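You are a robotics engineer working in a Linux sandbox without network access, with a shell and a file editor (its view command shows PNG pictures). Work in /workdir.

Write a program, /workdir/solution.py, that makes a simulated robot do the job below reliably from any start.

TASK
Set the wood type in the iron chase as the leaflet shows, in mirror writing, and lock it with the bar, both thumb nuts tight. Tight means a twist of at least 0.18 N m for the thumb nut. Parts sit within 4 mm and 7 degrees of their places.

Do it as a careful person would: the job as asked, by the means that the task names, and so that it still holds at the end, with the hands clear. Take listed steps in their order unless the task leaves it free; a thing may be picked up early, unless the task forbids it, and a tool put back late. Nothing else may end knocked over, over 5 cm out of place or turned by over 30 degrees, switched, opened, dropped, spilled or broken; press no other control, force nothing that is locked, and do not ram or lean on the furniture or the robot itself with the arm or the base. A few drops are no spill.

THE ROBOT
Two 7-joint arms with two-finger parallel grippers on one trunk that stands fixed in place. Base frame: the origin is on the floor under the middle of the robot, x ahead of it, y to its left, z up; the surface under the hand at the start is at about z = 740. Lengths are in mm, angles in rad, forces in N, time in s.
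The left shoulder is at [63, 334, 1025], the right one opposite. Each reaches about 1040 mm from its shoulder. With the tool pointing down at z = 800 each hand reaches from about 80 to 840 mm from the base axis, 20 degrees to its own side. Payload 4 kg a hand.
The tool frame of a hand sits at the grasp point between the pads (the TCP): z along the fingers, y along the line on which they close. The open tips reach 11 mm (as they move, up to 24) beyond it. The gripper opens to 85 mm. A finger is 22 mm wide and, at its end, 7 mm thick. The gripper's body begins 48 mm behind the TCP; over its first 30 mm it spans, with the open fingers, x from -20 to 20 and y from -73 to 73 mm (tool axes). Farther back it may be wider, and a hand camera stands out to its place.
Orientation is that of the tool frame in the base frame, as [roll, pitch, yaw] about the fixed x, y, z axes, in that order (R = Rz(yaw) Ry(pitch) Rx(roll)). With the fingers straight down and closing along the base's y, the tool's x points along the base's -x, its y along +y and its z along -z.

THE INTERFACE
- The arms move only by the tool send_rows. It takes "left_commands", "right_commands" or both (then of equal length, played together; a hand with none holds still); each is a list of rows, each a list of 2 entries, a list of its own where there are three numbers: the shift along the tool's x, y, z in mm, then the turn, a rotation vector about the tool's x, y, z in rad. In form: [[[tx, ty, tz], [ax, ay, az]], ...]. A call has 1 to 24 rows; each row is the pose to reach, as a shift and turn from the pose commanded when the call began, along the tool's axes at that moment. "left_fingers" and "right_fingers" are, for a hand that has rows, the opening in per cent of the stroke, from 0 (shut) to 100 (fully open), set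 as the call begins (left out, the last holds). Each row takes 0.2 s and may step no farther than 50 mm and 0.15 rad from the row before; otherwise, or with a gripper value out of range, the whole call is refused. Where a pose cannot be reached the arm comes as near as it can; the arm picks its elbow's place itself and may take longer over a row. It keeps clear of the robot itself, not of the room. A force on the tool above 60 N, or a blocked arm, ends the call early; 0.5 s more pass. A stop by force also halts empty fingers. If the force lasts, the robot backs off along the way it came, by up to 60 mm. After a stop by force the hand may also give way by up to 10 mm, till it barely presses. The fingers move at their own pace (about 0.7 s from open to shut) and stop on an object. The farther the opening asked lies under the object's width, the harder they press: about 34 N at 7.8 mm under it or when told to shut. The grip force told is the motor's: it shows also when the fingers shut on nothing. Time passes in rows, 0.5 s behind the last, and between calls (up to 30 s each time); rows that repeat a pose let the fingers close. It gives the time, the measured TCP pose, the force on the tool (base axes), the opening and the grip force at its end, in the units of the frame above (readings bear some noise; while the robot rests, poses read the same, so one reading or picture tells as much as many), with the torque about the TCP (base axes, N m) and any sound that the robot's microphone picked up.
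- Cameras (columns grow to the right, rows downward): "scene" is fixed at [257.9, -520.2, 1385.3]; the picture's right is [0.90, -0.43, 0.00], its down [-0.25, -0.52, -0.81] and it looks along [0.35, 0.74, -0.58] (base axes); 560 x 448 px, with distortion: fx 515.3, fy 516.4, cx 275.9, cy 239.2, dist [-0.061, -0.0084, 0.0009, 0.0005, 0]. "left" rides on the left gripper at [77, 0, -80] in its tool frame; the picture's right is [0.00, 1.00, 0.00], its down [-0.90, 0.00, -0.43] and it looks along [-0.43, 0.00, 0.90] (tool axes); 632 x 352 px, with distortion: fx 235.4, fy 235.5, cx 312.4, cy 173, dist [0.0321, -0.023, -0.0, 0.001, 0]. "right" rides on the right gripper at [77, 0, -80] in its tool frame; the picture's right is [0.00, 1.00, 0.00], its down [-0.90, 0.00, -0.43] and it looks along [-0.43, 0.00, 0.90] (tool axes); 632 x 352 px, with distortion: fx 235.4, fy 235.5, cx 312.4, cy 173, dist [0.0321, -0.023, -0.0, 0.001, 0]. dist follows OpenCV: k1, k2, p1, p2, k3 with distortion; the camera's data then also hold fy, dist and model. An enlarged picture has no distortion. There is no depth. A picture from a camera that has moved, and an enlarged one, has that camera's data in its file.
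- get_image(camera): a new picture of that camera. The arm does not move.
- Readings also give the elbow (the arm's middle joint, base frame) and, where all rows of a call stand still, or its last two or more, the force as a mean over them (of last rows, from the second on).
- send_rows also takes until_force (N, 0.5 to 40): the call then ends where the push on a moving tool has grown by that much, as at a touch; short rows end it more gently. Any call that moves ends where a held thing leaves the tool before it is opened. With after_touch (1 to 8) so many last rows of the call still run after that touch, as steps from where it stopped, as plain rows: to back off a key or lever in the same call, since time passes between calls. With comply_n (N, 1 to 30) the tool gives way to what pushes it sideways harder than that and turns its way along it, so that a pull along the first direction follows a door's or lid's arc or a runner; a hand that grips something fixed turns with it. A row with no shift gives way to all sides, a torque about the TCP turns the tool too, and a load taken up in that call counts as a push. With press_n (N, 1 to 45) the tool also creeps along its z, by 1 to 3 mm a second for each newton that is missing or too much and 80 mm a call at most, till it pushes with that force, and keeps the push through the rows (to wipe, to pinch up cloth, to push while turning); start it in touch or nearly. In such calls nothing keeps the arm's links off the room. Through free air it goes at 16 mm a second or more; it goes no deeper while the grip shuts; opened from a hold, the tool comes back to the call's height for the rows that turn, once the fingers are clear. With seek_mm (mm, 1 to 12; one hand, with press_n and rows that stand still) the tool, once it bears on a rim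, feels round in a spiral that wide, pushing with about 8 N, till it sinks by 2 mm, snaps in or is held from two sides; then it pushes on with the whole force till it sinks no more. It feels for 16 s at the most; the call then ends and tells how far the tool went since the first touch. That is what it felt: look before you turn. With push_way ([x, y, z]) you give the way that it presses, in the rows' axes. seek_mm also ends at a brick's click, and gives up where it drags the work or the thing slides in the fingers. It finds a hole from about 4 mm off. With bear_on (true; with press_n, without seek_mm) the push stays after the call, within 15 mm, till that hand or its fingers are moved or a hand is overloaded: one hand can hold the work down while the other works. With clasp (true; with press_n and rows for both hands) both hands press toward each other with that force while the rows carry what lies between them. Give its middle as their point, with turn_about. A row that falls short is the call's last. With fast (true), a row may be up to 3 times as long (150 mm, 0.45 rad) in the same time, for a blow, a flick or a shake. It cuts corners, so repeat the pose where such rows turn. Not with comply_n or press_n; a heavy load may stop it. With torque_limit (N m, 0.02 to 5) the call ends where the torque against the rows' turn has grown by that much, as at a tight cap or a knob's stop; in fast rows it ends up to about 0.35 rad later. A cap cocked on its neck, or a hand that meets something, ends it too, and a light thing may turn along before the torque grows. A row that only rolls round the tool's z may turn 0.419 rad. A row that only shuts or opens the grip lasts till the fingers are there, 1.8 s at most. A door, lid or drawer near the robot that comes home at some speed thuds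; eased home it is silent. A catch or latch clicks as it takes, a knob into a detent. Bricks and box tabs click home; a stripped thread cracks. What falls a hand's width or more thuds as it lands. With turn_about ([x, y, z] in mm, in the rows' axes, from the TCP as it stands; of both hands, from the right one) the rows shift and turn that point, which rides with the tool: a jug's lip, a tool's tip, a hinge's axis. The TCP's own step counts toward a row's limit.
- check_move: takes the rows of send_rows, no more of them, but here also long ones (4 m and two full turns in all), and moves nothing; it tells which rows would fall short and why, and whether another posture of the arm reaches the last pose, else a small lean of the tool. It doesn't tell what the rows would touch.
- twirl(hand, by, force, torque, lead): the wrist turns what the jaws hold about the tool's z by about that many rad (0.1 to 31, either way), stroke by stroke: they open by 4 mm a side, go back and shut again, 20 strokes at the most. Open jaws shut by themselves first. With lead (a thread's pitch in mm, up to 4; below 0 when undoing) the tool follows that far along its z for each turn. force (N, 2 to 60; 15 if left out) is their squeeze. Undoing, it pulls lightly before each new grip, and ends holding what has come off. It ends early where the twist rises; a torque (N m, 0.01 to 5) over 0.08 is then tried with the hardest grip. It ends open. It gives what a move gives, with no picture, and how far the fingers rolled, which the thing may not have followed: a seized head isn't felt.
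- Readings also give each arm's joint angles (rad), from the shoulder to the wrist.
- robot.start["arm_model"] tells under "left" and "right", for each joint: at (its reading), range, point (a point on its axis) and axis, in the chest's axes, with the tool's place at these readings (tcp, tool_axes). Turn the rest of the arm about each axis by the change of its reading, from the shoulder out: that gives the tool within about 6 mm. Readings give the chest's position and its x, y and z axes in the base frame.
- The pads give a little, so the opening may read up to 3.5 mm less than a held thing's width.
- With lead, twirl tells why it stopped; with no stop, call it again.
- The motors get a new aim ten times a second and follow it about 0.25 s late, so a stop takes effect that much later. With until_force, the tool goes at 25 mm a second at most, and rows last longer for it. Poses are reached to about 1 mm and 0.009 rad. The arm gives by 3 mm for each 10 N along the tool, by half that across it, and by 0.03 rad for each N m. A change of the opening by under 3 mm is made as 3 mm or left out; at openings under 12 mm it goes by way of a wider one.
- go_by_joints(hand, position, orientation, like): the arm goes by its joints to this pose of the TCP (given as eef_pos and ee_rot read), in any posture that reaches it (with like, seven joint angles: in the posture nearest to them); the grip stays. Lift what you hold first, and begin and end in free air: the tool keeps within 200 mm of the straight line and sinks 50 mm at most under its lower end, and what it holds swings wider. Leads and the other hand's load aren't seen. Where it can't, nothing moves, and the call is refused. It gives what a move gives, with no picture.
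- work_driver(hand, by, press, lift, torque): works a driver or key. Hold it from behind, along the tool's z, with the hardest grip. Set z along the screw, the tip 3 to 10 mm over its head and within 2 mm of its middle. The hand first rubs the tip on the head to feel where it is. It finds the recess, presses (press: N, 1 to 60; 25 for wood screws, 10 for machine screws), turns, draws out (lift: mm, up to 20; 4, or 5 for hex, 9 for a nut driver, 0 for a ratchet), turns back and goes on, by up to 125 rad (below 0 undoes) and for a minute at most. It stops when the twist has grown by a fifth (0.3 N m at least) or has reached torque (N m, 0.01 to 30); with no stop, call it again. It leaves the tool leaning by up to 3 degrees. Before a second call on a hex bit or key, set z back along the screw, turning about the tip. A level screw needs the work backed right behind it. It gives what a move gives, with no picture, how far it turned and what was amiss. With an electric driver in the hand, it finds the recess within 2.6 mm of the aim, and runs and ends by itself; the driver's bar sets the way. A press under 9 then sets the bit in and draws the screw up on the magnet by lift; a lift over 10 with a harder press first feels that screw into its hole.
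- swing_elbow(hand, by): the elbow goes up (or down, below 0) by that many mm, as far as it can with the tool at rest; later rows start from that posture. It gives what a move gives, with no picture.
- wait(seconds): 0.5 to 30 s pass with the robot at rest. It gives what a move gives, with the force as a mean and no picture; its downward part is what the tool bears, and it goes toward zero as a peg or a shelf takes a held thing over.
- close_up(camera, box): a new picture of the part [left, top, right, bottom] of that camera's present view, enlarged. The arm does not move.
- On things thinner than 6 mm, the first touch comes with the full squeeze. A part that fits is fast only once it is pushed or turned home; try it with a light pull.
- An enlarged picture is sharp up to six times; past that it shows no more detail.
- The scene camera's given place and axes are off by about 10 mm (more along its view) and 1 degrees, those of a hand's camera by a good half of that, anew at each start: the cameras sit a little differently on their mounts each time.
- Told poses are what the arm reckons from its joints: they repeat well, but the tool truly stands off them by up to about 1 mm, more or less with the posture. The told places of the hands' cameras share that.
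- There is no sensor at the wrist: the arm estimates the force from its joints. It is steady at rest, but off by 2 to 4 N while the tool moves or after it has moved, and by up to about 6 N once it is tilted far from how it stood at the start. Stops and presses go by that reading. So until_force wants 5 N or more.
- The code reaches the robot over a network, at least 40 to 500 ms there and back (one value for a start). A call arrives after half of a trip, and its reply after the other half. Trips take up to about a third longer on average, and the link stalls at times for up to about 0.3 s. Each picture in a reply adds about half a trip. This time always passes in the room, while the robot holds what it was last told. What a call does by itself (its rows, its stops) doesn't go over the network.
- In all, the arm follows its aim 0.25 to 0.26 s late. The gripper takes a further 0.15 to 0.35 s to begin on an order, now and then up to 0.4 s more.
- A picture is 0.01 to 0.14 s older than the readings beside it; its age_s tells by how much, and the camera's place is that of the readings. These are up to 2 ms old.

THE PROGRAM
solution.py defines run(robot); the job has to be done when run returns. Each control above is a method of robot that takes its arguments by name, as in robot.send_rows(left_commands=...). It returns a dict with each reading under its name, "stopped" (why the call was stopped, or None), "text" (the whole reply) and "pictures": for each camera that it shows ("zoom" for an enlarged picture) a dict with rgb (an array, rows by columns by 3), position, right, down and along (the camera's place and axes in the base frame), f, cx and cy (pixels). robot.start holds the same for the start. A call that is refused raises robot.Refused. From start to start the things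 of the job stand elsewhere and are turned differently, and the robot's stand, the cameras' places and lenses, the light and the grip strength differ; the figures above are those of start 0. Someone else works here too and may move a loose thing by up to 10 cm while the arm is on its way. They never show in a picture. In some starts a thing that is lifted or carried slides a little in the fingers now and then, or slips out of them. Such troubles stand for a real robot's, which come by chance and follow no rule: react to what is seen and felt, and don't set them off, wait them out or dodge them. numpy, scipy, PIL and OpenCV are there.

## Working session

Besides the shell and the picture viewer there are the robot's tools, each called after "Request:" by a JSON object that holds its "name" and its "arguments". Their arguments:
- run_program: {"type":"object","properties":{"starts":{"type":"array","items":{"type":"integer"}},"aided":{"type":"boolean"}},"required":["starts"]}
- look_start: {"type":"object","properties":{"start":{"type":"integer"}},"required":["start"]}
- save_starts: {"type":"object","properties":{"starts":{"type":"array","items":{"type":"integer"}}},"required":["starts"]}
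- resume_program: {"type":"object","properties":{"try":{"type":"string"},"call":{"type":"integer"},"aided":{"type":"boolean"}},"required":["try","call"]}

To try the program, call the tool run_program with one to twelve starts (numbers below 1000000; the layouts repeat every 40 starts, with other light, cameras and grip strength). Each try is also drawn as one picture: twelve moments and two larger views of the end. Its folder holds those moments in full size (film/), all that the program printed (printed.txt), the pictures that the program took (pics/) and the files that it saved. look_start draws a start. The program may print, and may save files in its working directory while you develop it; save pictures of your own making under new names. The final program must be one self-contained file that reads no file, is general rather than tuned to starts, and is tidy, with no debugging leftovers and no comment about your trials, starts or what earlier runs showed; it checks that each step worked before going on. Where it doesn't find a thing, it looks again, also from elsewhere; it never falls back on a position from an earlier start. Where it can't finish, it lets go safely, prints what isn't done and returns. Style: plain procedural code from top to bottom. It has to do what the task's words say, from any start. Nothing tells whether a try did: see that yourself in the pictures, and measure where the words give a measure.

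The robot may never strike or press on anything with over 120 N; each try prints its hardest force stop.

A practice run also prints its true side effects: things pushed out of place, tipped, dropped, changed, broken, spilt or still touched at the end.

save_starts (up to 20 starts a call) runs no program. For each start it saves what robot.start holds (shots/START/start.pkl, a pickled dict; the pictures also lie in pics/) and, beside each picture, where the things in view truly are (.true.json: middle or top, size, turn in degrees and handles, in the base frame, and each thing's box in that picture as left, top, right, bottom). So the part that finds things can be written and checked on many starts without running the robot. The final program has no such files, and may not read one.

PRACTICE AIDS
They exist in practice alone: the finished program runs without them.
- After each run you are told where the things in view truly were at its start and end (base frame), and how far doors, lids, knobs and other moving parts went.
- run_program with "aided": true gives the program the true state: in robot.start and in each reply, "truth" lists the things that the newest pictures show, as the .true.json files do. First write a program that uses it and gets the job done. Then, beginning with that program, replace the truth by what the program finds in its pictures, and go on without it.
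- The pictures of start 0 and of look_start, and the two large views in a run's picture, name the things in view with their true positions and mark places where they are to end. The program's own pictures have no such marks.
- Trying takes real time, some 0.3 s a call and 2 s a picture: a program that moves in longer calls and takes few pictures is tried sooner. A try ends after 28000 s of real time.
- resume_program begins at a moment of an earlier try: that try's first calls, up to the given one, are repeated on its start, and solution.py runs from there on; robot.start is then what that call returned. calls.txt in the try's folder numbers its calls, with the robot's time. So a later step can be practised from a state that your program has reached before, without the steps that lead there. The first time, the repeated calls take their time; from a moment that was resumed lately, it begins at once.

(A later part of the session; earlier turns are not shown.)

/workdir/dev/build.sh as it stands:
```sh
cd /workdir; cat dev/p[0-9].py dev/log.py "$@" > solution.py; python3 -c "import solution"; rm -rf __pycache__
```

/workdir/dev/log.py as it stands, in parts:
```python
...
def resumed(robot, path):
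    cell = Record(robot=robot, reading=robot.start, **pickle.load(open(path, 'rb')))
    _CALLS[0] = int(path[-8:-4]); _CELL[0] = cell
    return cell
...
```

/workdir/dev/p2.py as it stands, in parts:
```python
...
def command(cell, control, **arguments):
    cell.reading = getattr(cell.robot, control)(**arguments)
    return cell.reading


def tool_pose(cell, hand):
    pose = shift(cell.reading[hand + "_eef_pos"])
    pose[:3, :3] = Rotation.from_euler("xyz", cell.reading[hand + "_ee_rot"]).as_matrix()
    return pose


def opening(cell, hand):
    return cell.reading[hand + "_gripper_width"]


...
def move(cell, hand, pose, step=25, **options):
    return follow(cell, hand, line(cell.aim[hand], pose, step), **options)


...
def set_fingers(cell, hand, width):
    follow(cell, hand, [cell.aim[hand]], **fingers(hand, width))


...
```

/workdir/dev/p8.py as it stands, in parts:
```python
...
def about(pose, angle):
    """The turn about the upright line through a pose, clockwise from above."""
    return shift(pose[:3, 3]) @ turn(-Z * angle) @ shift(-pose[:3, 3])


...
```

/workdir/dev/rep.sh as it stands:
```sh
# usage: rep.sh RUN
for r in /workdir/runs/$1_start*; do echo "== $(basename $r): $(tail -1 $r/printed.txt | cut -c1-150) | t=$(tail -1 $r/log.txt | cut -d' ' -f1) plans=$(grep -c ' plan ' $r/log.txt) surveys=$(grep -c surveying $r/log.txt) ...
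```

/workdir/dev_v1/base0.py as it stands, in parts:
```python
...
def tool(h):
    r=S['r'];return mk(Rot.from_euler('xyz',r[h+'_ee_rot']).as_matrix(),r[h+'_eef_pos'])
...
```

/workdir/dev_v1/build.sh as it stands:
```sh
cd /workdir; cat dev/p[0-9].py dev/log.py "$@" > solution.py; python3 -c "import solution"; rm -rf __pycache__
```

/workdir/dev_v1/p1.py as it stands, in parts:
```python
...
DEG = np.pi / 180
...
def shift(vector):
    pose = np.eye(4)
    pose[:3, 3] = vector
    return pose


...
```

```bash
cd /workdir; sh dev/rep.sh 028 3 | cut -c1-150; awk '/set_part bar/{n++} n>=1' runs/028_start53/log.txt | grep -vE "^[0-9]+ (sits [A-Z]|sits [rg]|stroke)" | cut -c1-115 | head -70
```

```text
== 028_start21: The type is set and locked, both thumb nuts tight. | t=1141 plans=14 surveys=1 swings=0 maxelbow= 379.0
== 028_start25: The type is set and locked, both thumb nuts tight. | t=1152 plans=14 surveys=1 swings=1 maxelbow= 417.9
== 028_start26: The type is set and locked, both thumb nuts tight. | t=1224 plans=15 surveys=2 swings=0 maxelbow= 422.9
226 EVENT send_rows stopped in row 4 (left hand): the held thing left the tool; the commanded pose is now the measured one []  
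== 028_start27: The type is set and locked, both thumb nuts tight. | t=1237 plans=15 surveys=1 swings=0 maxelbow= 409.1
== 028_start28: The type is set and locked, both thumb nuts tight. | t=1142 plans=13 surveys=1 swings=2 maxelbow= 433.7
== 028_start29: The type is set and locked, both thumb nuts tight. | t=1229 plans=15 surveys=1 swings=0 maxelbow= 399.0
== 028_start53: The type is set and locked, both thumb nuts tight. | t=2245 plans=13 surveys=1 swings=0 maxelbow= 412.0
== 028_start63: The type is set and locked, both thumb nuts tight. | t=1162 plans=13 surveys=1 swings=0 maxelbow= 427.0
655 == set_part bar call 337  
655 plan bar bar [437.65 259.16 752.  ] ('left', True, 3.8, 42.0, 10)  
661 pick bar left [0.24 0.72 0.12] m0.67 #54
684 grip bar [-0.01 -0.29  0.84] [ 0.45 -0.21 -0.  ] m0.61 #55
684 chase [ 0.  -0.3  0. ] 0.12 m0.59 #56
690 lower [-0.08 -0.15  1.96] [0.7, 0.0, 3.0] None  
695 sits bar [0.16 0.22 0.31] [ 1.83 -0.2  -0.05] m0.50 #57
695 == set_part nut call 356  
695 plan nut nut [396.66 -47.82 748.7 ] ('left', True, 3.8, 25.6, 10)  
707 pick nut left [ 0.01  0.21 -0.1 ] m0.66 #58
722 grip nut [-0.09 -0.25  0.4 ] [0.01 0.51 0.  ] m0.78 #59
722 chase [ 0.56 -0.22  0.  ] -0.24 m0.82 #60
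727 lower [0.17 0.86 3.27] [1.0, -0.9, 3.7] None  
732 start 0.00 25.50 [1.6, -1.0, -7.4]  
739 sits nut [-0.06  0.43 -1.29] [-0.24 -0.22  0.24] m0.86 #61
739 == set_part nut call 377  
739 plan nut nut [699.92 340.9  748.4 ] ('left', True, 2.8, 25.6, 0)  
747 pick nut left [ 0.31  0.43 -0.11] m0.75 #62
770 grip nut [-0.4  -0.35  0.28] [-0.02 -2.01 -0.  ] m0.91 #63
770 chase [0.16 0.47 0.  ] -0.03 m0.81 #64
775 lower [-0.02  0.74  2.36] [-2.5, -1.3, 3.8] None  
780 start 0.00 23.70 [3.3, -1.2, -4.6]  
786 sits nut [-0.34  0.16 -0.11] [-0.48  0.45  0.21] m0.84 #65
786 == tighten  call 400  
797 see_nut [0.24 0.16 0.83] 0.62 m0.80 
797 turning ('left', 9.4, 20)  
802 pick nut left [-0.14 -0.14 -0.09] m0.79 #66
976 twirl None ['fingers rolled: 0.349']  
997 twirl None ['fingers rolled: 0.349']  
1018 twirl None ['fingers rolled: 0.349']  
1039 twirl None ['fingers rolled: 0.349']  
1062 twirl None ['fingers rolled: 0.349']  
1084 twirl None ['fingers rolled: 0.349']  
1105 twirl None ['fingers rolled: 0.349']  
1126 twirl None ['fingers rolled: 0.349']  
1148 twirl None ['fingers rolled: 0.349']  
1176 twirl None ['fingers rolled: 0.349']  
1189 see_nut [-0.17 -1.06 -4.58] 0.41 m0.84 
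1189 turning ('left', 9.6, 20)  
1195 pick nut left [ 0.08 -0.09 -0.09] m0.77 #67
1220 twirl None ['fingers rolled: 0.349']  
1247 twirl None ['fingers rolled: 0.349']  
1268 twirl None ['fingers rolled: 0.349']  
1291 twirl None ['fingers rolled: 0.349']  
1319 twirl None ['fingers rolled: 0.349']  
1342 twirl None ['fingers rolled: 0.349']  
1363 twirl None ['fingers rolled: 0.349']  
1376 see_nut [-0.21 -1.87 -4.49] 0.39 m0.84 
1376 turning ('left', 9.6, 20)  
1381 pick nut left [-0.21 -0.19 -0.09] m0.79 #68
1405 twirl None ['fingers rolled: 0.349']  
1433 twirl None ['fingers rolled: 0.349']  
1454 twirl None ['fingers rolled: 0.349']  
1482 twirl None ['fingers rolled: 0.349']  
1510 twirl None ['fingers rolled: 0.349']  
1538 twirl the twist at the wrist rose to the torque asked for ['fingers rolled: 0.017']  
1553 twirl None ['fingers rolled: 0.349']  
1575 twirl None ['fingers rolled: 0.349']  
1588 see_nut [-0.41 -2.89 -4.58] 0.33 m0.81 
1588 turning ('left', 9.6, 20)  
1594 pick nut left [-0.17  0.16 -0.04] m0.78 #69
1618 twirl None ['fingers rolled: 0.349']  
1647 twirl the twist at the wrist rose to the torque asked for ['fingers rolled: 0.017']  
1661 twirl None ['fingers rolled: 0.349']  
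1688 twirl the twist at the wrist rose to the torque asked for ['fingers rolled: 0.017']  
1710 twirl None ['fingers rolled: 0.349']  
1737 twirl the twist at the wrist rose to the torque asked for ['fingers rolled: 0.017']  
1758 twirl None ['fingers rolled: 0.349']  
1780 twirl None ['fingers rolled: 0.349']  
1807 twirl None ['fingers rolled: 0.349']  
```

```bash
cd /workdir && awk '$1>=900 && $1<=1110' runs/028_start53/log.txt | cut -c1-125 | grep stroke; echo; awk '$1>=1807' runs/028_start53/log.txt | grep -vE "^[0-9]+ (sits [A-Z]|sits [rg])" | cut -c1-125 | grep -v "stroke" ; awk '$3>=1015 && $3<=1065' runs/028_start53/trace.txt | cut -c1-200 | sed 's/\] \[[^]]*\] \[[^]]*\] \[\([^]]*\)\] \([0-9.]*\)$/] F \1 w \2/'; for r in runs/02[678]_start*; do echo -n "$(basename $r|cut -c10-):$(grep -c 'twirl None' $r/log.txt)/$(grep stroke $r/log.txt | tail -1 | awk '{print $(NF-1)}') "; done
```

```text
901 stroke 130.00 3.32 [1.0, 0.2, -1.2] [736.0, 6.5, 805.0] 23.70 20.50 False  
914 stroke 130.00 2.96 [1.1, -1.6, 0.4] [736.1, 6.5, 804.7] 23.70 20.50 False  
926 stroke 130.00 2.60 [0.8, -1.4, 0.0] [736.0, 6.4, 804.1] 23.70 20.20 False  
938 stroke 130.00 2.24 [-1.8, -4.2, 1.1] [736.0, 6.0, 804.0] 23.70 21.10 False  
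950 stroke 130.00 1.88 [-0.2, -1.8, -0.2] [735.8, 6.3, 803.7] 23.70 20.70 False  
963 stroke 130.00 1.51 [1.6, -1.3, -0.1] [736.0, 6.6, 803.1] 23.70 20.90 False  
984 stroke 130.00 1.15 [-0.9, -0.1, -1.5] [736.0, 7.6, 803.2] 25.30 20.60 False  
1005 stroke 130.00 0.79 [-4.0, 0.5, -1.7] [735.8, 7.6, 803.1] 25.30 20.40 False  
1026 stroke 130.00 0.43 [-2.6, -0.4, 1.1] [735.8, 7.5, 802.5] 25.30 20.50 False  
1048 stroke 130.00 0.07 [-1.6, 0.3, 0.3] [735.8, 7.8, 802.4] 25.30 20.80 False  
1071 stroke 130.00 -0.29 [-0.9, 1.5, 0.4] [735.8, 7.5, 802.0] 25.30 20.40 False  
1092 stroke 130.00 -0.65 [-1.3, 1.4, -0.4] [735.8, 7.8, 801.3] 25.30 20.80 False  

1807 twirl None ['fingers rolled: 0.349']  
1820 see_nut [-0.63 -3.6  -4.59] 0.49 m0.84 
1820 turning ('left', 9.6, 20)  
1826 pick nut left [-0.22  0.17  0.01] m0.76 #70
1850 twirl None ['fingers rolled: 0.349']  
1871 twirl None ['fingers rolled: 0.349']  
1898 twirl None ['fingers rolled: 0.349']  
1925 twirl the twist at the wrist rose to the torque asked for ['fingers rolled: 0.017']  
1944 twirl the twist at the wrist rose to the torque asked for ['fingers rolled: 0.017']  
1957 see_nut [-0.91 -4.03 -4.28] 0.43 m0.83 
1957 == tighten  call 759  
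1967 see_nut [ 2.11 -4.05  0.5 ] 0.24 m0.79 
1967 turning ('left', 6.6, 0)  
1977 pick nut left [ 0.17  0.15 -0.09] m0.81 #71
2140 twirl None ['fingers rolled: 0.349']  
2168 twirl None ['fingers rolled: 0.349']  
2190 twirl the twist at the wrist rose to the torque asked for ['fingers rolled: 0.017']  
2210 twirl the twist at the wrist rose to the torque asked for ['fingers rolled: 0.017']  
2228 see_nut [ 2.21 -4.29 -4.39] 0.45 m0.76 
2231 chase [-0.97  1.64  0.  ] -0.09 m0.28 #72
2236 chase [-0.92  0.3   0.  ] -0.25 m0.24 #83
2241 chase [0.09 0.51 0.  ] -0.16 m0.22 #89
2245 chase [-0.37  3.07  0.  ] -1.27 m0.83 #93
478 twirl 1017.9 left [730.8, -5.0, 802.7] [-3.019, -0.326, 0.328] F 1.8, -2.7, 0.4 w 39.1
479 send_rows 1019.5 left [730.4, -4.3, 802.4] [3.14, -0.351, 0.7] F 0.6, -2.7, 0.0 w 39.1
480 send_rows 1021.0 left [730.7, -4.9, 802.0] [3.138, -0.351, 0.698] F 0.3, -3.6, 0.3 w 25.5
481 send_rows 1026.4 left [735.8, 7.5, 802.5] [3.138, -0.347, -1.564] F -2.6, -0.4, 1.1 w 25.3
482 send_rows 1028.0 left [735.4, 7.0, 802.0] [3.14, -0.347, -1.564] F -0.1, -0.8, -0.6 w 33.6
483 send_rows 1032.6 left [730.1, -4.6, 801.9] [3.14, -0.349, 0.7] F -1.1, -3.4, -0.4 w 33.1
484 twirl 1039.1 left [730.5, -4.7, 801.8] [-3.016, -0.325, 0.326] F -0.6, -1.4, -0.7 w 39.1
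485 send_rows 1041.0 left [730.2, -4.5, 801.7] [-3.14, -0.353, 0.7] F 1.8, -2.4, -1.2 w 39.1
486 send_rows 1042.8 left [730.7, -5.0, 802.1] [3.14, -0.353, 0.698] F 3.1, -3.6, -1.1 w 25.5
487 send_rows 1048.5 left [735.8, 7.8, 802.4] [3.14, -0.344, -1.56] F -1.6, 0.3, 0.3 w 25.3
488 send_rows 1050.1 left [735.4, 6.7, 801.9] [-3.135, -0.349, -1.573] F 2.0, -1.7, 0.1 w 34.5
489 send_rows 1054.7 left [730.8, -4.8, 801.8] [-3.141, -0.35, 0.701] F -1.0, -2.2, 0.0 w 34.5
490 twirl 1061.9 left [730.3, -4.4, 802.1] [-3.016, -0.326, 0.332] F 0.7, -3.7, -1.0 w 39.1
491 send_rows 1063.4 left [730.5, -4.8, 801.8] [3.14, -0.352, 0.693] F -1.3, -2.2, -1.4 w 39.1
0:2/34.20 11:9/23.90 13:2/37.00 16:5/32.90 3:3/32.90 7:3/35.10 8:7/42.60 9:5/21.70 17:3/32.10 18:4/41.50 19:5/26.90 20:5/35.50 21:0/ 22:3/26.80 23:1/20.10 24:4/31.70 21:6/41.70 25:4/23.70 26:7/25.80 27:6/42.00 28:10/22.80 29:4/44.80 53:35/20.50 63:4/41.70 
```

```bash
cd /workdir && for r in 028_start28 028_start29 027_start23 028_start53; do echo $r; grep -E "stroke|twirl|turning" runs/$r/log.txt | awk '/stroke/{printf "%s(%s)%s ", $(NF-2), $4, ($NF=="True"?"!":"")} /twirl None/{printf "n "} /twirl the/{printf "T "} /turning/{printf "\n  %s: ", $5}' | cut -c1-420; echo; done; cat dev/x_tw.py | head -50
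```

```text
028_start28

  0): 23.50(5.20) 23.50(4.79) 23.50(4.37) 23.50(3.95) 23.50(3.54) 23.50(3.12) 23.50(2.70) 23.50(2.29) 23.50(1.87) 23.50(1.45) n 24.80(1.04) n 25.50(0.62) n 24.50(0.20) n 24.50(-0.21) n 24.50(-0.63)! T 24.80(-0.71) T 
  0): 23.50(4.47) 23.50(4.05) 23.50(3.64) 23.50(3.22) 23.50(2.80) 23.50(2.39) 23.50(1.97) 25.20(1.55) n 23.50(1.14) n 24.80(0.72) n 25.50(0.30) n 23.50(-0.11) n 24.10(-0.53) T 24.50(-0.95) T 

028_start29

  0): 25.60(4.99) 24.80(4.57) 23.90(4.15) 25.20(3.74) 25.20(3.32) 23.60(2.90) 25.20(2.49) 25.20(2.07) 23.60(1.65) 25.20(1.24) n 23.90(0.82) n 24.50(0.40)! T 23.60(0.04)! T 
  0): 23.60(5.33) 25.20(4.91) 25.20(4.49) 23.60(4.08) 25.20(3.66) 25.20(3.24) 23.60(2.83) 25.20(2.41) 25.20(1.99) 23.60(1.58) n 24.80(1.16) n 23.60(0.74) T 23.60(0.33)! T 

027_start23

  0): 23.60(5.79) 25.20(5.38) 25.20(4.96) 23.60(4.54) 25.20(4.13) 25.20(3.71) 23.60(3.29) 25.20(2.88) 25.20(2.46) 23.60(2.04) 25.20(1.63) 25.20(1.21) T 23.60(0.79) T 
  0): 23.60(5.72) 23.60(5.30) 25.20(4.88) 25.60(4.47) 23.60(4.05) 25.20(3.63) 25.20(3.22) 23.60(2.80) 25.20(2.38) 25.20(1.97) 23.60(1.55) n 25.60(1.13) T 25.20(0.72) T 

028_start53

  20): 23.70(5.74) 23.70(5.49) 23.70(5.13) 23.70(4.76) 23.70(4.40) 23.70(4.04) 23.70(3.68) 23.70(3.32) 23.70(2.96) 23.70(2.60) 23.70(2.24) 23.70(1.88) 23.70(1.51) n 25.30(1.15) n 25.30(0.79) n 25.30(0.43) n 25.30(0.07) n 25.30(-0.29) n 25.30(-0.65) n 25.30(-1.01) n 24.80(-1.37) n 24.80(-1.74) n 
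  20): 24.80(0.33) n 24.80(0.08) n 24.80(-0.28) n 24.80(-0.65) n 24.40(-1.01) n 24.40(-1.37) n 24.40(-1.73) n 
  20): 24.40(0.42) n 24.40(0.17) n 24.40(-0.19) n 23.90(-0.55) n 23.90(-0.91) n 23.90(-1.27) T 25.50(-1.64) n 23.90(-1.72) n 
  20): 23.90(0.39) n 23.90(0.14) T 25.50(-0.22) n 23.70(-0.31) T 25.50(-0.67) n 23.70(-0.75) T 25.50(-1.11) n 23.70(-1.20) n 23.70(-1.56) n 
  20): 23.70(0.42) n 23.70(0.17) n 23.70(-0.19) n 23.70(-0.55) T 25.50(-0.91) T 
  0): 23.70(5.41) 23.70(4.99) 23.70(4.58) 25.30(4.16) 25.30(3.74) 23.70(3.33) 25.30(2.91) 25.30(2.49) 23.70(2.08) 25.30(1.66) 25.30(1.24) n 25.50(0.83) n 23.90(0.41)! T 25.50(0.33) T 


def run(robot):
    cell = resumed(robot, '/workdir/runs/019_start2/cell0412.pkl')
    hand = 'left'
    cell.aim[hand] = tool_pose(cell, hand)
    def truth(tag):
        r = robot.get_image(camera='left')
        n = min([t for t in r['truth'] if 'thumb nut' in t['name']], key=lambda t: abs(t['centre'][0] - 703))
        print(tag, n['centre'], n['yaw'], 'M', cell.reading['left_moment'], 'w', opening(cell, hand), 'j7 %.0f' % (cell.reading['left_joint angles'][6] / DEG), {k: v for k, v in n.items() if k not in ('name', 'centre', 'yaw', 'box', 'size', 'tilt', 'foot_top_z')} if tag == 'start' else '')
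        return n
    n = truth('start')
    set_fingers(cell, hand, 34)
    for tq in (0.02, 0.04, 0.06, 0.08, 0.1, 0.12, 0.15, 0.18, 0.2, 0.22, 0.25, 0.3):
        t0 = cell.reading['time']
        r = command(cell, 'twirl', hand=hand, by=12 if tq == 0.02 else 3, lead=1, torque=tq)
        print('   ', '%.0f s' % (r['time'] - t0), [l for l in r['text'].split('\n') if 'roll' in l or 'twist' in l])
        truth('twirl %.2f' % tq)
```

```bash
cd /workdir && cat > dev/x_tw.py <<'EOF'


def run(robot):
    cell = resumed(robot, '/workdir/runs/028_start53/cell0400.pkl')
    hand = 'left'
    cell.aim[hand] = tool = tool_pose(cell, hand)
    cell.parts = [p for p in cell.parts if p.name != 'nut']
    def truth():
        r = robot.get_image(camera='left')
        n = min([t for t in r['truth'] if 'thumb nut' in t['name']], key=lambda t: abs(t['centre'][1]))
        return n['yaw']
    nut = shift([tool[0, 3], tool[1, 3], 0]) @ shift(tool[:3, 2] * [1, 1, 0] * 19.5 + Z * 780)
    print(nut[:3, 3], truth())
    for phase in (0, 11, 22, 33):
        start = about(nut, phase * DEG) @ tool
        move(cell, hand, start)
        set_fingers(cell, hand, 0); w = opening(cell, hand)
        set_fingers(cell, hand, 34)
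        out = []
        for force, tq in ((15, 0.19), (15, 0.21), (60, 0.19), (60, 0.21), (60, 0.25), (60, 0.3)):
            r = command(cell, 'twirl', hand=hand, by=0.35, lead=1, torque=tq, force=force)
            rolled = [l.split()[-1] for l in r['text'].split('\n') if 'rolled' in l]
            cell.aim[hand] = tool_pose(cell, hand)
            out.append('%d/%.2f:%s %s y%s' % (force, tq, 'T' if 'torque asked' in str(r['stopped']) else str(r['stopped'])[:30], rolled[0], truth()))
            move(cell, hand, start)
        print(phase, w, ' | '.join(out))
EOF
sh dev/build.sh dev/x_tw.py; sed -n 489,490p runs/028_start53/calls.txt
```

```text
489 1054.7 s send_rows
490 1061.9 s twirl
```

Request:
{"name": "resume_program", "arguments": {"try": "028_start53", "call": 489, "aided": true}}

```text
start 53: the program ran to its end; ended at 1384 s after 85 calls; force stops 0; side effects: none; picture: runs/029_start53/film.png
truly, at the start (base frame, mm): iron chase middle [676.0, 65.0, 763.0], turned -176.0 degrees; letter t block middle [524.0, 306.0, 752.0], turned 100.0 degrees; letter h block middle [702.0, -123.0, 761.0], turned 155.0 degrees; letter a block middle [542.0, -95.0, 761.0], turned -52.0 degrees; letter n block middle [791.0, -64.0, 752.0], turned -18.0 degrees; letter k block middle [457.0, -69.0, 752.0], turned 36.0 degrees; red leaf block middle [573.0, 357.0, 752.0], turned -163.0 degrees; letter y block middle [635.0, -59.0, 761.0], turned 124.0 degrees; letter o block middle [610.0, -129.0, 761.0], turned -106.0 degrees; letter u block middle [419.0, 47.0, 752.0], turned -170.0 degrees; green leaf block middle [417.0, 96.0, 752.0], turned 45.0 degrees; locking bar middle [437.0, 260.0, 754.0], turned -153.0 degrees; thumb nut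 middle [700.0, 342.0, 748.0], turned -57.0 degrees; thumb nut middle [397.0, -47.0, 748.0], turned 37.0 degrees; steel washer middle [530.0, -501.0, 760.0], turned -90.0 degrees; felt pad middle [527.0, -687.0, 764.0], turned -90.0 degrees
truly, at the end (base frame, mm): iron chase middle [676.0, 64.0, 763.0], turned -177.0 degrees; letter t block middle [620.0, 36.0, 769.0], turned -177.0 degrees; letter h block middle [641.0, 37.0, 769.0], turned 3.0 degrees; letter a block middle [664.0, 38.0, 769.0], turned -177.0 degrees; letter n block middle [687.0, 40.0, 769.0], turned 3.0 degrees; letter k block middle [710.0, 42.0, 769.0], turned -177.0 degrees; letter y block middle [641.0, 85.0, 769.0], turned -177.0 degrees; letter o block middle [662.0, 86.0, 769.0], turned -177.0 degrees; letter u block middle [683.0, 88.0, 769.0], turned -177.0 degrees; green leaf block middle [705.0, 89.0, 769.0], turned -177.0 degrees; locking bar middle [732.0, 66.0, 772.0], turned 4.0 degrees; thumb nut middle [727.0, 135.0, 785.0], turned 72.0 degrees; thumb nut middle [735.0, -1.0, 780.0], turned -58.0 degrees; blue project board middle [625.0, 60.0, 744.0], turned -90.0 degrees; type leaflet middle [914.0, 60.0, 873.0], turned -90.0 degrees; felt pad middle [723.0, -263.0, 764.0], turned -90.0 degrees
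[736.12  -0.37 780.  ] -54.0
0 25.5 15/0.19:None 0.349 y-55.0 | 15/0.21:None 0.349 y-55.0 | 60/0.19:None 0.349 y-55.0 | 60/0.21:None 0.349 y-55.0 | 60/0.25:None 0.349 y-55.0 | 60/0.30:None 0.349 y-55.0
11 25.3 15/0.19:T 0.14 y-55.0 | 15/0.21:T 0.14 y-55.0 | 60/0.19:T 0.14 y-55.0 | 60/0.21:T 0.14 y-55.0 | 60/0.25:T 0.14 y-55.0 | 60/0.30:None 0.349 y-56.0
22 24.4 15/0.19:T 0.017 y-56.0 | 15/0.21:T 0.017 y-56.0 | 60/0.19:T 0.017 y-56.0 | 60/0.21:T 0.035 y-56.0 | 60/0.25:T 0.122 y-56.0 | 60/0.30:None 0.349 y-56.0
33 24.4 15/0.19:None 0.349 y-57.0 | 15/0.21:None 0.349 y-57.0 | 60/0.19:None 0.349 y-57.0 | 60/0.21:None 0.349 y-58.0 | 60/0.25:None 0.349 y-58.0 | 60/0.30:None 0.349 y-58.0
```

```bash
cd /workdir && sh dev/build.sh && wc -l dev/p[0-9].py && cat dev/p9.py
```

```text
   79 dev/p1.py
  155 dev/p2.py
  140 dev/p3.py
  142 dev/p4.py
  110 dev/p5.py
  149 dev/p6.py
  261 dev/p7.py
  166 dev/p8.py
  498 dev/p9.py
 1700 total


# ---------------------------------------------------------------- picking up and putting down

TOUCH = 8                        # N


def forget(cell, part):
    cell.parts = [known for known in cell.parts if known is not part]


def still_there(views, part):
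    return fit_pose(part.name, views, part.pose, [1.5, 1.5, 1, 0, 0, 1], [3, 2])[1] > 0.3


def find(cell, name):
    """The loose part of this name, or else a block that has yet to show its glyph. Looks again if there is none."""
    for offset in LOOKOUT_SHIFTS + [None]:
        for wanted in [name] + ["block"] * (name in GLYPHS):
            loose = [part for part in cell.parts if part.name == wanted and not part.in_place]
            if loose:
                return loose[-1]
        if offset is not None:
            views = overview(cell, offset)
            cell.parts = [part for part in cell.parts if part.in_place or still_there(views, part)]
            survey(cell, views)
    raise Unfinished(f"a part cannot be found: {name}")


def holds(cell, job):
    return max(1.2, job.width - 4.5) < opening(cell, job.hand) < job.width + 4.5


def back_off(cell, hand):
    """Draw the open fingers out along their length."""
    move(cell, hand, cell.aim[hand] @ shift(-Z * 25), 12)


def let_go(cell, job):
    set_fingers(cell, job.hand, job.width + 2 * PLAY)
    back_off(cell, job.hand)


def grip(cell, part, job):
    """Look at a part once more and close the fingers on it. Tells whether it is between them."""
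    hand, tool = job.hand, job.source @ job.grasp @ job.skew
    use_hand(cell, hand)
    stopped = travel(cell, hand, shift(Z * 15) @ tool @ shift(-Z * 25), **fingers(hand, job.width + 2 * PLAY))
    forget(cell, part)
    view = take_view(cell, hand, part.pose[:3, 3], 1.2 if part.name == "bar" else 2.5)
    pose, match = fit_pose(part.name, [view], job.source, [3, 3, 0.5, 0.5, 0.5, 2], [3, 2.2, 1.5, 1.2])
    LOG("pick", part.name, hand, pose[:3, 3] - job.source[:3, 3], match=match, view=(view, part.name, pose))
    if stopped or match < 0.3:
        return False
    job.source, tool = pose, pose @ job.grasp @ job.skew
    move(cell, hand, tool @ shift(-Z * 25), 15)
    if move(cell, hand, tool, 3, until_force=TOUCH):
        LOG("pick touched", cell.reading[hand + "_wrist_force"], tool_pose(cell, hand)[:3, 3] - tool[:3, 3])
        back_off(cell, hand)
        return False
    set_fingers(cell, hand, 0)
    if not holds(cell, job):
        LOG("pick missed", opening(cell, hand))
        let_go(cell, job)
        return False
    return True


def pick(cell, part, job):
    """Grip a part and lift it. Tells whether it is in the hand."""
    if not grip(cell, part, job):
        return False
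    if move_by(cell, job.hand, Z * 10, 2.5, until_force=2 * TOUCH):
        let_go(cell, job)
        return False
    move_by(cell, job.hand, Z * 30, 10)
    return holds(cell, job)


def carry(cell, job, pose):
    """Bring the held part to a pose. Tells whether it got there in the hand."""
    load = corners(solids(job.name, inverse(job.grasp)))
    for _ in range(2):
        stopped = travel(cell, job.hand, pose @ job.grasp, load)
        if not stopped or not holds(cell, job):
            return holds(cell, job)
    return False


def touch_down(cell, hand):
    """Lower what is held just where it is."""
    move_by(cell, hand, Z * (TABLE - cell.aim[hand][2, 3]), 4, until_force=TOUCH)


def see_grip(cell, job):
    """Measure how the part sits in the fingers and correct the grasp. Gives the view, or None."""
    point = (tool_pose(cell, job.hand) @ inverse(job.grasp))[:3, 3]
    view = take_view(cell, job.hand, point, 1.2 if job.name == "bar" else 1.7)

    def fit(x, z, pitch):
        start = view.tool @ shift([x, 0, 20 + z]) @ turn(Y * pitch * DEG) @ shift(-Z * 20) @ inverse(job.grasp)
        return fit_pose(job.name, [view], start, [4, 0.6, 1.5, 0.6, 6, 0.6], [3, 2, 1.4, 1], view.tool)

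    pose, match = fit(0, 0, 0)
    if match < 0.6:
        slipped = max((fit(*slip) for slip in product((-5, 0, 5), (-4, 0, 4, 8), (-14, 0, 14))), key=lambda one: one[1])
        if slipped[1] > match + 0.15:
            pose, match = slipped
    LOG("grip", job.name, apply(inverse(view.tool), pose[:3, 3]) - inverse(job.grasp)[:3, 3], rotation_vector(inverse(view.tool) @ pose @ job.grasp) / DEG, match=match, view=(view, job.name, pose))
    if match < 0.3:
        return None
    job.grasp = inverse(pose) @ view.tool
    return without(view, [corners(solids(job.name, pose))])


def see_chase(cell, view):
    """Correct the chase's pose from a close view. Tells whether it is there."""
    view = without(view, shapes([part for part in cell.parts if part.name != "bar"]))
    view = without(view, [corners([solid]) for part in cell.parts if part.name == "bar"
                          for solid in solids("bar", part.pose)])
    chase, match = fit_pose("chase", [view], cell.chase, [2, 2, 0, 0, 0, 0.5], [3.5, 2.2, 1.4, 1])
    LOG("chase", apply(inverse(cell.chase), chase[:3, 3]), wrap(heading(chase[:3, 0]) - heading(cell.chase[:3, 0])) / DEG, match=match, view=(view, "chase", chase))
    if match > 0.3:
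        furnish(cell, cell.board, cell.leaflet, chase)
    return match > 0.3


def put_down(cell, job, pose):
    """Put the held part on a free spot and see how it lies."""
    if carry(cell, job, shift(Z * 35) @ pose):
        see_grip(cell, job)
        if not move(cell, job.hand, shift(Z * 8) @ pose @ job.grasp, 5, until_force=TOUCH):
            move(cell, job.hand, pose @ job.grasp, 1.5, until_force=TOUCH - 2)
    elif holds(cell, job):
        touch_down(cell, job.hand)
        pose = cell.aim[job.hand] @ inverse(job.grasp)
    let_go(cell, job)
    if job.name == "bar":
        inspect_bar(cell, pose)
    else:
        inspect(cell, pose[:3, 3])


def put_aside(cell, job):
    """Put the held part back where it came from, or on a free spot if that was on the chase."""
    pose = job.source
    if pose[2, 3] > cell.chase[2, 3]:
        spots = free_spots(cell, Record(name=job.name))
        if spots:
            pose = resting(job.name, turn(Z * heading(job.target[:3, 0])), spots[0], spots[0][2])
    put_down(cell, job, pose)


# ---------------------------------------------------------------- setting parts on the chase

def lower(cell, job, pose):
    """Lower the held part to a pose till it meets something. Tells how far above the pose it stays."""
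    tool = pose @ job.grasp
    move(cell, job.hand, shift(Z * (cell.aim[job.hand][2, 3] - tool[2, 3] - 2)) @ tool, 3)
    stopped = move(cell, job.hand, tool, 1.5, until_force=TOUCH)
    LOG("lower", tool_pose(cell, job.hand)[:3, 3] - tool[:3, 3], cell.reading[job.hand + "_wrist_force"], stopped)
    return tool_pose(cell, job.hand)[2, 3] - tool[2, 3]


def beside(cell, pose, offset):
    """A pose shifted along the chase's axes."""
    return shift(cell.chase[:3, :3] @ offset) @ pose


def seat_block(cell, job, goal):
    """Lower a block into its slot, short of its neighbour, and slide it home."""
    for across in (0, 0.7, -0.7, 1.4, -1.4):
        if lower(cell, job, beside(cell, goal, [-3.5, across, 0.6])) < 4:
            stopped = move_by(cell, job.hand, cell.chase[:3, 0] * 5.5, 0.8, until_force=TOUCH - 1)
            LOG("slide", apply(inverse(goal), (tool_pose(cell, job.hand) @ inverse(job.grasp))[:3, 3]), cell.reading[job.hand + "_wrist_force"], stopped)
            return holds(cell, job)
        move_by(cell, job.hand, Z * 6, 3)
        if not holds(cell, job):
            break
    return False


def seat_bar(cell, job, goal):
    """Lower the bar over the studs and into the slots."""
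    for x, y in ((0, 0), (-1, 0), (1, 0), (0, 1.2), (0, -1.2)):
        if lower(cell, job, beside(cell, goal, [x, y, -1])) < 5.5:
            return holds(cell, job)
        move(cell, job.hand, shift(Z * 15) @ goal @ job.grasp, 3)
        if not holds(cell, job):
            break
    return False


def seat_nut(cell, job, goal):
    """Set a nut on its stud and turn it till a light pull shows that the thread has taken."""
    hand = job.hand
    for x, y in ((0, 0), (1.2, 0), (-1.2, 0), (0, 1.2), (0, -1.2)):
        lower(cell, job, beside(cell, goal, [x, y, -2.5]))
        tool = tool_pose(cell, hand)
        screw(cell, hand, tool @ inverse(job.grasp), shift(-Z) @ tool, 90 * DEG)
        pressed = tool_pose(cell, hand)
        move_by(cell, hand, Z * (pressed[2, 3] - cell.aim[hand][2, 3] + 4), 1, until_force=TOUCH)
        risen = tool_pose(cell, hand)[2, 3] - pressed[2, 3]
        LOG("start", risen, opening(cell, hand), cell.reading[hand + "_wrist_force"])
        if not holds(cell, job):
            break
        if risen < 1.8:
            move(cell, hand, pressed, 2)
            return True
        move(cell, hand, shift(Z * 8) @ goal @ job.grasp)
    return False


def sits_right(view, name, goal):
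    """Whether a view shows a part of this name in its place."""
    goal = max(alike(name, goal), key=lambda pose: pose[0, 0])
    pose, match = fit_pose(name, [view], goal, [3, 3, 2, 3, 3, 3], [3, 2, 1.4, 1])
    error = inverse(goal) @ pose
    LOG("sits", name, error[:3, 3], rotation_vector(error) / DEG, match=match, view=(view, name, pose))
    if match < 0.3 or np.linalg.norm(error[:3, 3]) > 3 or np.linalg.norm(rotation_vector(error)) > 5 * DEG:
        return False
    return name not in GLYPHS or read_face([view], pose)[1] == name


def install(cell, job, place):
    """Put the held part in its place on the chase and check it. Tells whether it sits there."""
    name, hand, target = job.name, job.hand, inverse(cell.chase) @ job.target
    if not carry(cell, job, shift(Z * {"nut": 14, "bar": 26}.get(name, 28)) @ job.target):
        if holds(cell, job):
            put_aside(cell, job)
        return False
    view = see_grip(cell, job)
    if view is None or not see_chase(cell, view):
        put_aside(cell, job)
        if view is not None:
            learn_bench(cell)
        return False
    seated = {"nut": seat_nut, "bar": seat_bar}.get(name, seat_block)(cell, job, cell.chase @ target)
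    if not seated and holds(cell, job) and not move_by(cell, hand, Z * 30, 2, until_force=TOUCH):
        put_aside(cell, job)
        return False
    let_go(cell, job)
    goal = cell.chase @ place
    move_by(cell, hand, Z * 20, 10, **fingers(hand, 60))
    views = [take_view(cell, hand, goal[:3, 3], 1.2 if name == "bar" else 2)]
    if not sits_right(views[0], name, goal):
        if name == "nut":
            return see_nut(cell, place) is not None
        views = close_views(cell, goal[:3, 3], 1.5 if name == "bar" else 3)
        if not any(sits_right(view, name, goal) for view in views):
            return False
    cell.parts.append(Record(name=name, pose=goal, in_place=True))
    return True


def clear_round(cell, part, pose, reach):
    """Move another loose part from within reach of a part in this pose to a free spot. Tells whether it tried."""
    boxes = solids(part.name, pose)
    others = [(gaps(corners(solids(other.name, other.pose)), boxes), other) for other in cell.parts
              if other is not part and not other.in_place]
    for gap, other in sorted(others, key=lambda entry: entry[0]):
        job = gap < reach and (plan(cell, other, None) or plan(cell, other, None, ASKEW))
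        if job:
            LOG("clear", other.name, gap)
            if pick(cell, other, job):
                put_down(cell, job, job.target)
            return True
    return False


def set_part(cell, name, place):
    """Bring a part to its place in the chase's frame, by way of free spots where one move won't do it."""
    cell.tried = []
    for _ in range(16):
        part = find(cell, name)
        goal = cell.chase @ place if part.name == name else None
        if goal is not None and clear_round(cell, part, goal, 6):
            continue
        job = plan(cell, part, goal) or plan(cell, part, goal, ASKEW)
        LOG("plan", name, part.name, part.pose[:3, 3], job and (job.hand, job.final, round(float(job.cost), 1), float(job.width), round(np.arccos(-(job.target @ job.grasp)[2, 2]) / DEG)))
        if job is None:
            if not clear_round(cell, part, part.pose, 45):
                forget(cell, part)
        elif not pick(cell, part, job):
            cell.tried.append(job.source @ job.grasp)
        elif not job.final:
            cell.tried.append(job.target)
            put_down(cell, job, job.target)
        elif install(cell, job, place):
            return
        else:
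            cell.tried.append(job.target @ job.grasp)
    raise Unfinished(f"a part would not go to its place: {name}")


# ---------------------------------------------------------------- the thumb nuts

THREAD_PITCH = 1.0
TIGHT, TWIST_LIMIT = 0.21, 0.5   # N m; the task asks for 0.18
FULL_STROKE = 150 * DEG


def room_to_turn(cell, hand, nut, tool, most):
    """How much of a clockwise turn about a nut the tool has room for, with the fingers open."""
    points, boxes, room = gripper_points(2 * NUT_RADIUS, PLAY), obstacles(cell), 0.0
    for angle in np.linspace(0, most, 16)[1:]:
        pose = about(nut, angle) @ tool
        if strain(hand, pose) == np.inf or gaps(apply(pose, points), boxes) < 0.5:
            break
        room = angle
    return room


def circle_nut(cell, hand, nut, tool, most, lead=0.0, **options):
    """Turn the tool from a pose about a nut's axis. Gives the pose on that path where it ended, and the angle."""
    def turned(angle):
        return shift(-Z * lead * angle / (2 * np.pi)) @ about(nut, angle) @ tool

    room = room_to_turn(cell, hand, nut, tool, most)
    follow(cell, hand, [turned(angle) for angle in np.linspace(0, room, int(abs(room) / 0.13) + 2)[1:]], **options)
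    angle = -rotation_vector(cell.aim[hand] @ inverse(tool))[2]
    return turned(angle), angle


def screw(cell, hand, nut, tool, most):
    return circle_nut(cell, hand, nut, tool, most, THREAD_PITCH, torque_limit=TWIST_LIMIT)


def bears_twist(cell, hand):
    """Try a nut between the open fingers with the wrist alone, which measures the twist well."""
    stopped = command(cell, "twirl", hand=hand, by=0.35, lead=THREAD_PITCH, torque=TIGHT)["stopped"]
    LOG("twirl", stopped and stopped[:60], [l for l in cell.reading["text"].split("\n") if "rolled" in l])
    cell.aim[hand] = tool_pose(cell, hand)
    return "torque asked" in str(stopped)


def turns_left(cell, nut):
    return (nut[2, 3] - NUT_HEIGHT / 2 - cell.chase[2, 3] - PLATE[2]) / THREAD_PITCH


def run_down(cell, job):
    """Turn a gripped nut down stroke by stroke and let it go. Tells whether it bore the twist twice running."""
    hand, nut, tool = job.hand, job.source, cell.aim[job.hand]
    left, firm = max(0, turns_left(cell, nut)), 0
    while firm < 2 and left > -1.8:
        set_fingers(cell, hand, 0)
        if not holds(cell, job):
            break
        tool, angle = screw(cell, hand, nut, tool, 20 * DEG if firm else FULL_STROKE)
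        LOG("stroke", angle / DEG, left, cell.reading[hand + "_wrist_force"], cell.reading[hand + "_eef_pos"], opening(cell, hand), cell.reading[hand + "_finger_force"], bool(cell.reading["stopped"]))
        left -= max(angle, 30 * DEG) / (2 * np.pi)
        may_be_down = left < 1.2 or cell.reading["stopped"]
        set_fingers(cell, hand, job.width + 2 * PLAY)
        tool, _ = circle_nut(cell, hand, nut, tool, -20 * DEG if firm else -FULL_STROKE)
        if may_be_down:
            firm = (firm + 1) * bears_twist(cell, hand)
            move(cell, hand, tool)
    let_go(cell, job)
    return firm == 2


def see_nut(cell, place):
    """Look at a stud from three sides and note the nut on it. Gives the nut, or None."""
    top = cell.chase @ place
    cell.parts = [part for part in cell.parts if np.linalg.norm(part.pose[:3, 3] - top[:3, 3]) > 15]
    views = close_views(cell, top[:3, 3], 3)
    if len(views) < 2:
        return None
    nut = best_fit("nut", views, search("nut", views, top[:3, 3], [shift(-Z * depth) @ top for depth in range(7)], 10))
    LOG("see_nut", nut.pose[:3, 3] - top[:3, 3], np.arccos(nut.pose[2, 2]) / DEG, match=nut.match)
    if nut.match < 0.45 or nut.pose[2, 2] < np.cos(10 * DEG) or not on_stud(cell, nut.pose):
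        return None
    nut.pose, nut.in_place = shift(nut.pose[:3, 3]), True
    cell.parts.append(nut)
    return nut


def turning_job(cell, nut):
    """The hand and grasp that can turn a nut all the way down its stud, or None."""
    poses, down = alike("nut", nut.pose), shift(-Z * THREAD_PITCH * (turns_left(cell, nut.pose) + 1))
    costs = np.array([grasp_costs(cell, nut, pose) + grasp_costs(cell, nut, down @ pose, STROKE_TURN) for pose in poses])
    return cheapest(nut, list(product(poses, SQUARELY)), costs, poses, costs, True)


def tighten(cell, place):
    """Tighten the nut on a stud and see that it has come down on the bar."""
    twisted = False
    for _ in range(7):
        nut = see_nut(cell, place)
        if nut is None:
            learn_bench(cell)
            if see_nut(cell, place) is None:
                set_part(cell, "nut", place)
                twisted = False
        elif twisted and turns_left(cell, nut.pose) < 1.8:
            return
        else:
            job = turning_job(cell, nut)
            LOG("turning", job and (job.hand, round(float(job.cost), 1), round(np.arccos(-(job.target @ job.grasp)[2, 2]) / DEG)))
            twisted = job and grip(cell, nut, job) and run_down(cell, job)
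    raise Unfinished("a thumb nut would not tighten")


# ---------------------------------------------------------------- the job

BAR_PLACE = flat_pose([STUDS[0, 0], 0, PLATE[2] / 2], QUARTER)
NUT_PLACES = [shift(stud + Z * (NUT_HEIGHT / 2 - 1)) for stud in STUDS]      # on the tips of the studs


def block_place(name):
    """Where a block belongs: in its line, with no gap from the closed end on."""
    y, names = next((y, names) for y, names in LINES.items() if name in names)
    x = SLOT_LENGTH / 2 - sum(WIDTH[other] for other in names[:names.index(name)]) - WIDTH[name] / 2
    return shift([x, y, BLOCK_HEIGHT / 2 - SLOT_DEPTH])


def proofread(cell):
    """Look the set blocks over. Gives the names of those that no view shows in their places."""
    doubtful = list(GLYPHS)
    outward = heading(cell.chase[:3, 3] - SHOULDER["left"])
    for offset in [Z * 200] + [direction(outward + angle * DEG) * 70 + Z * 200 for angle in (180, 90, -90)]:
        for view in look(cell, "left", cell.chase[:3, 3], offset, 1.6):
            see_chase(cell, view)
            doubtful = [name for name in doubtful if not sits_right(view, name, cell.chase @ block_place(name))]
        if not doubtful:
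            break
    return doubtful


def set_type(cell):
    """Fill both lines. From a block that is not right on, its line is set anew."""
    for _ in range(3):
        for names in LINES.values():
            for name in names:
                if not is_set(cell, name):
                    set_part(cell, name, block_place(name))
        if not proofread(cell):
            return
        learn_bench(cell)
        wrong = proofread(cell)
        cell.parts = [part for part in cell.parts if part.name not in wrong]
        for names, part in product(LINES.values(), cell.parts):
            if part.name in names and set(names[:names.index(part.name)]) & set(wrong):
                part.in_place = False
    raise Unfinished("the type does not stay in its place")


def lock(cell):
    if not is_set(cell, "bar"):
        set_part(cell, "bar", BAR_PLACE)
    for place in NUT_PLACES:
        set_part(cell, "nut", place)
    for place in NUT_PLACES:
        tighten(cell, place)
        cell.tight += 1
    wrong = proofread(cell)
    if wrong:
        raise Unfinished("after locking, these blocks do not look right: " + ", ".join(wrong))


def withdraw(cell):
    """Set down what is still in the hand and take the hand away."""
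    hand = cell.hand
    if cell.reading[hand + "_finger_force"] > 5 and opening(cell, hand) > 1.2:
        touch_down(cell, hand)
        set_fingers(cell, hand, opening(cell, hand) + 2 * PLAY)
        back_off(cell, hand)
    park(cell, hand)


def new_cell(robot):
    """All that is known of the robot and the bench."""
    cell = Record(robot=robot, reading=robot.start, hand="right", hands=list(SHOULDER), parts=[], tight=0)
    cell.tried = []              # poses of the tool or the part that have not led to the goal
    cell.wall = SHOULDER["left"][1] + 150      # till the bench has been seen
    cell.aim = {hand: tool_pose(cell, hand) for hand in SHOULDER}
    cell.lens = {hand: robot.start["pictures"][hand] for hand in SHOULDER}
    cell.told_mount = {hand: inverse(cell.aim[hand]) @ camera_pose(cell.lens[hand]) for hand in SHOULDER}
    cell.mount = dict(cell.told_mount)
    cell.fixtures = [(shift([600, 0, TABLE - 50]), (2000, 2000, 200))]
    return cell


def run(robot):
    cell = new_cell(robot)
    try:
        views = learn_bench(cell)
        if calibrate(cell, "right") is None:
            cell.hands.remove("right")
        survey(cell, views)
        LOG("survey", cell.hands, [(p.name, round(p.match, 2)) for p in cell.parts])
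        set_type(cell)
        lock(cell)
        print("The type is set and locked, both thumb nuts tight.")
    except (Unfinished, robot.Refused) as trouble:
        missing = [name for name in [*WIDTH, "bar"] if not is_set(cell, name)]
        print(f"Not finished: {trouble}. Not set: {', '.join(missing) or 'none'}. Nuts tight: {cell.tight} of 2.")
    withdraw(cell)
```

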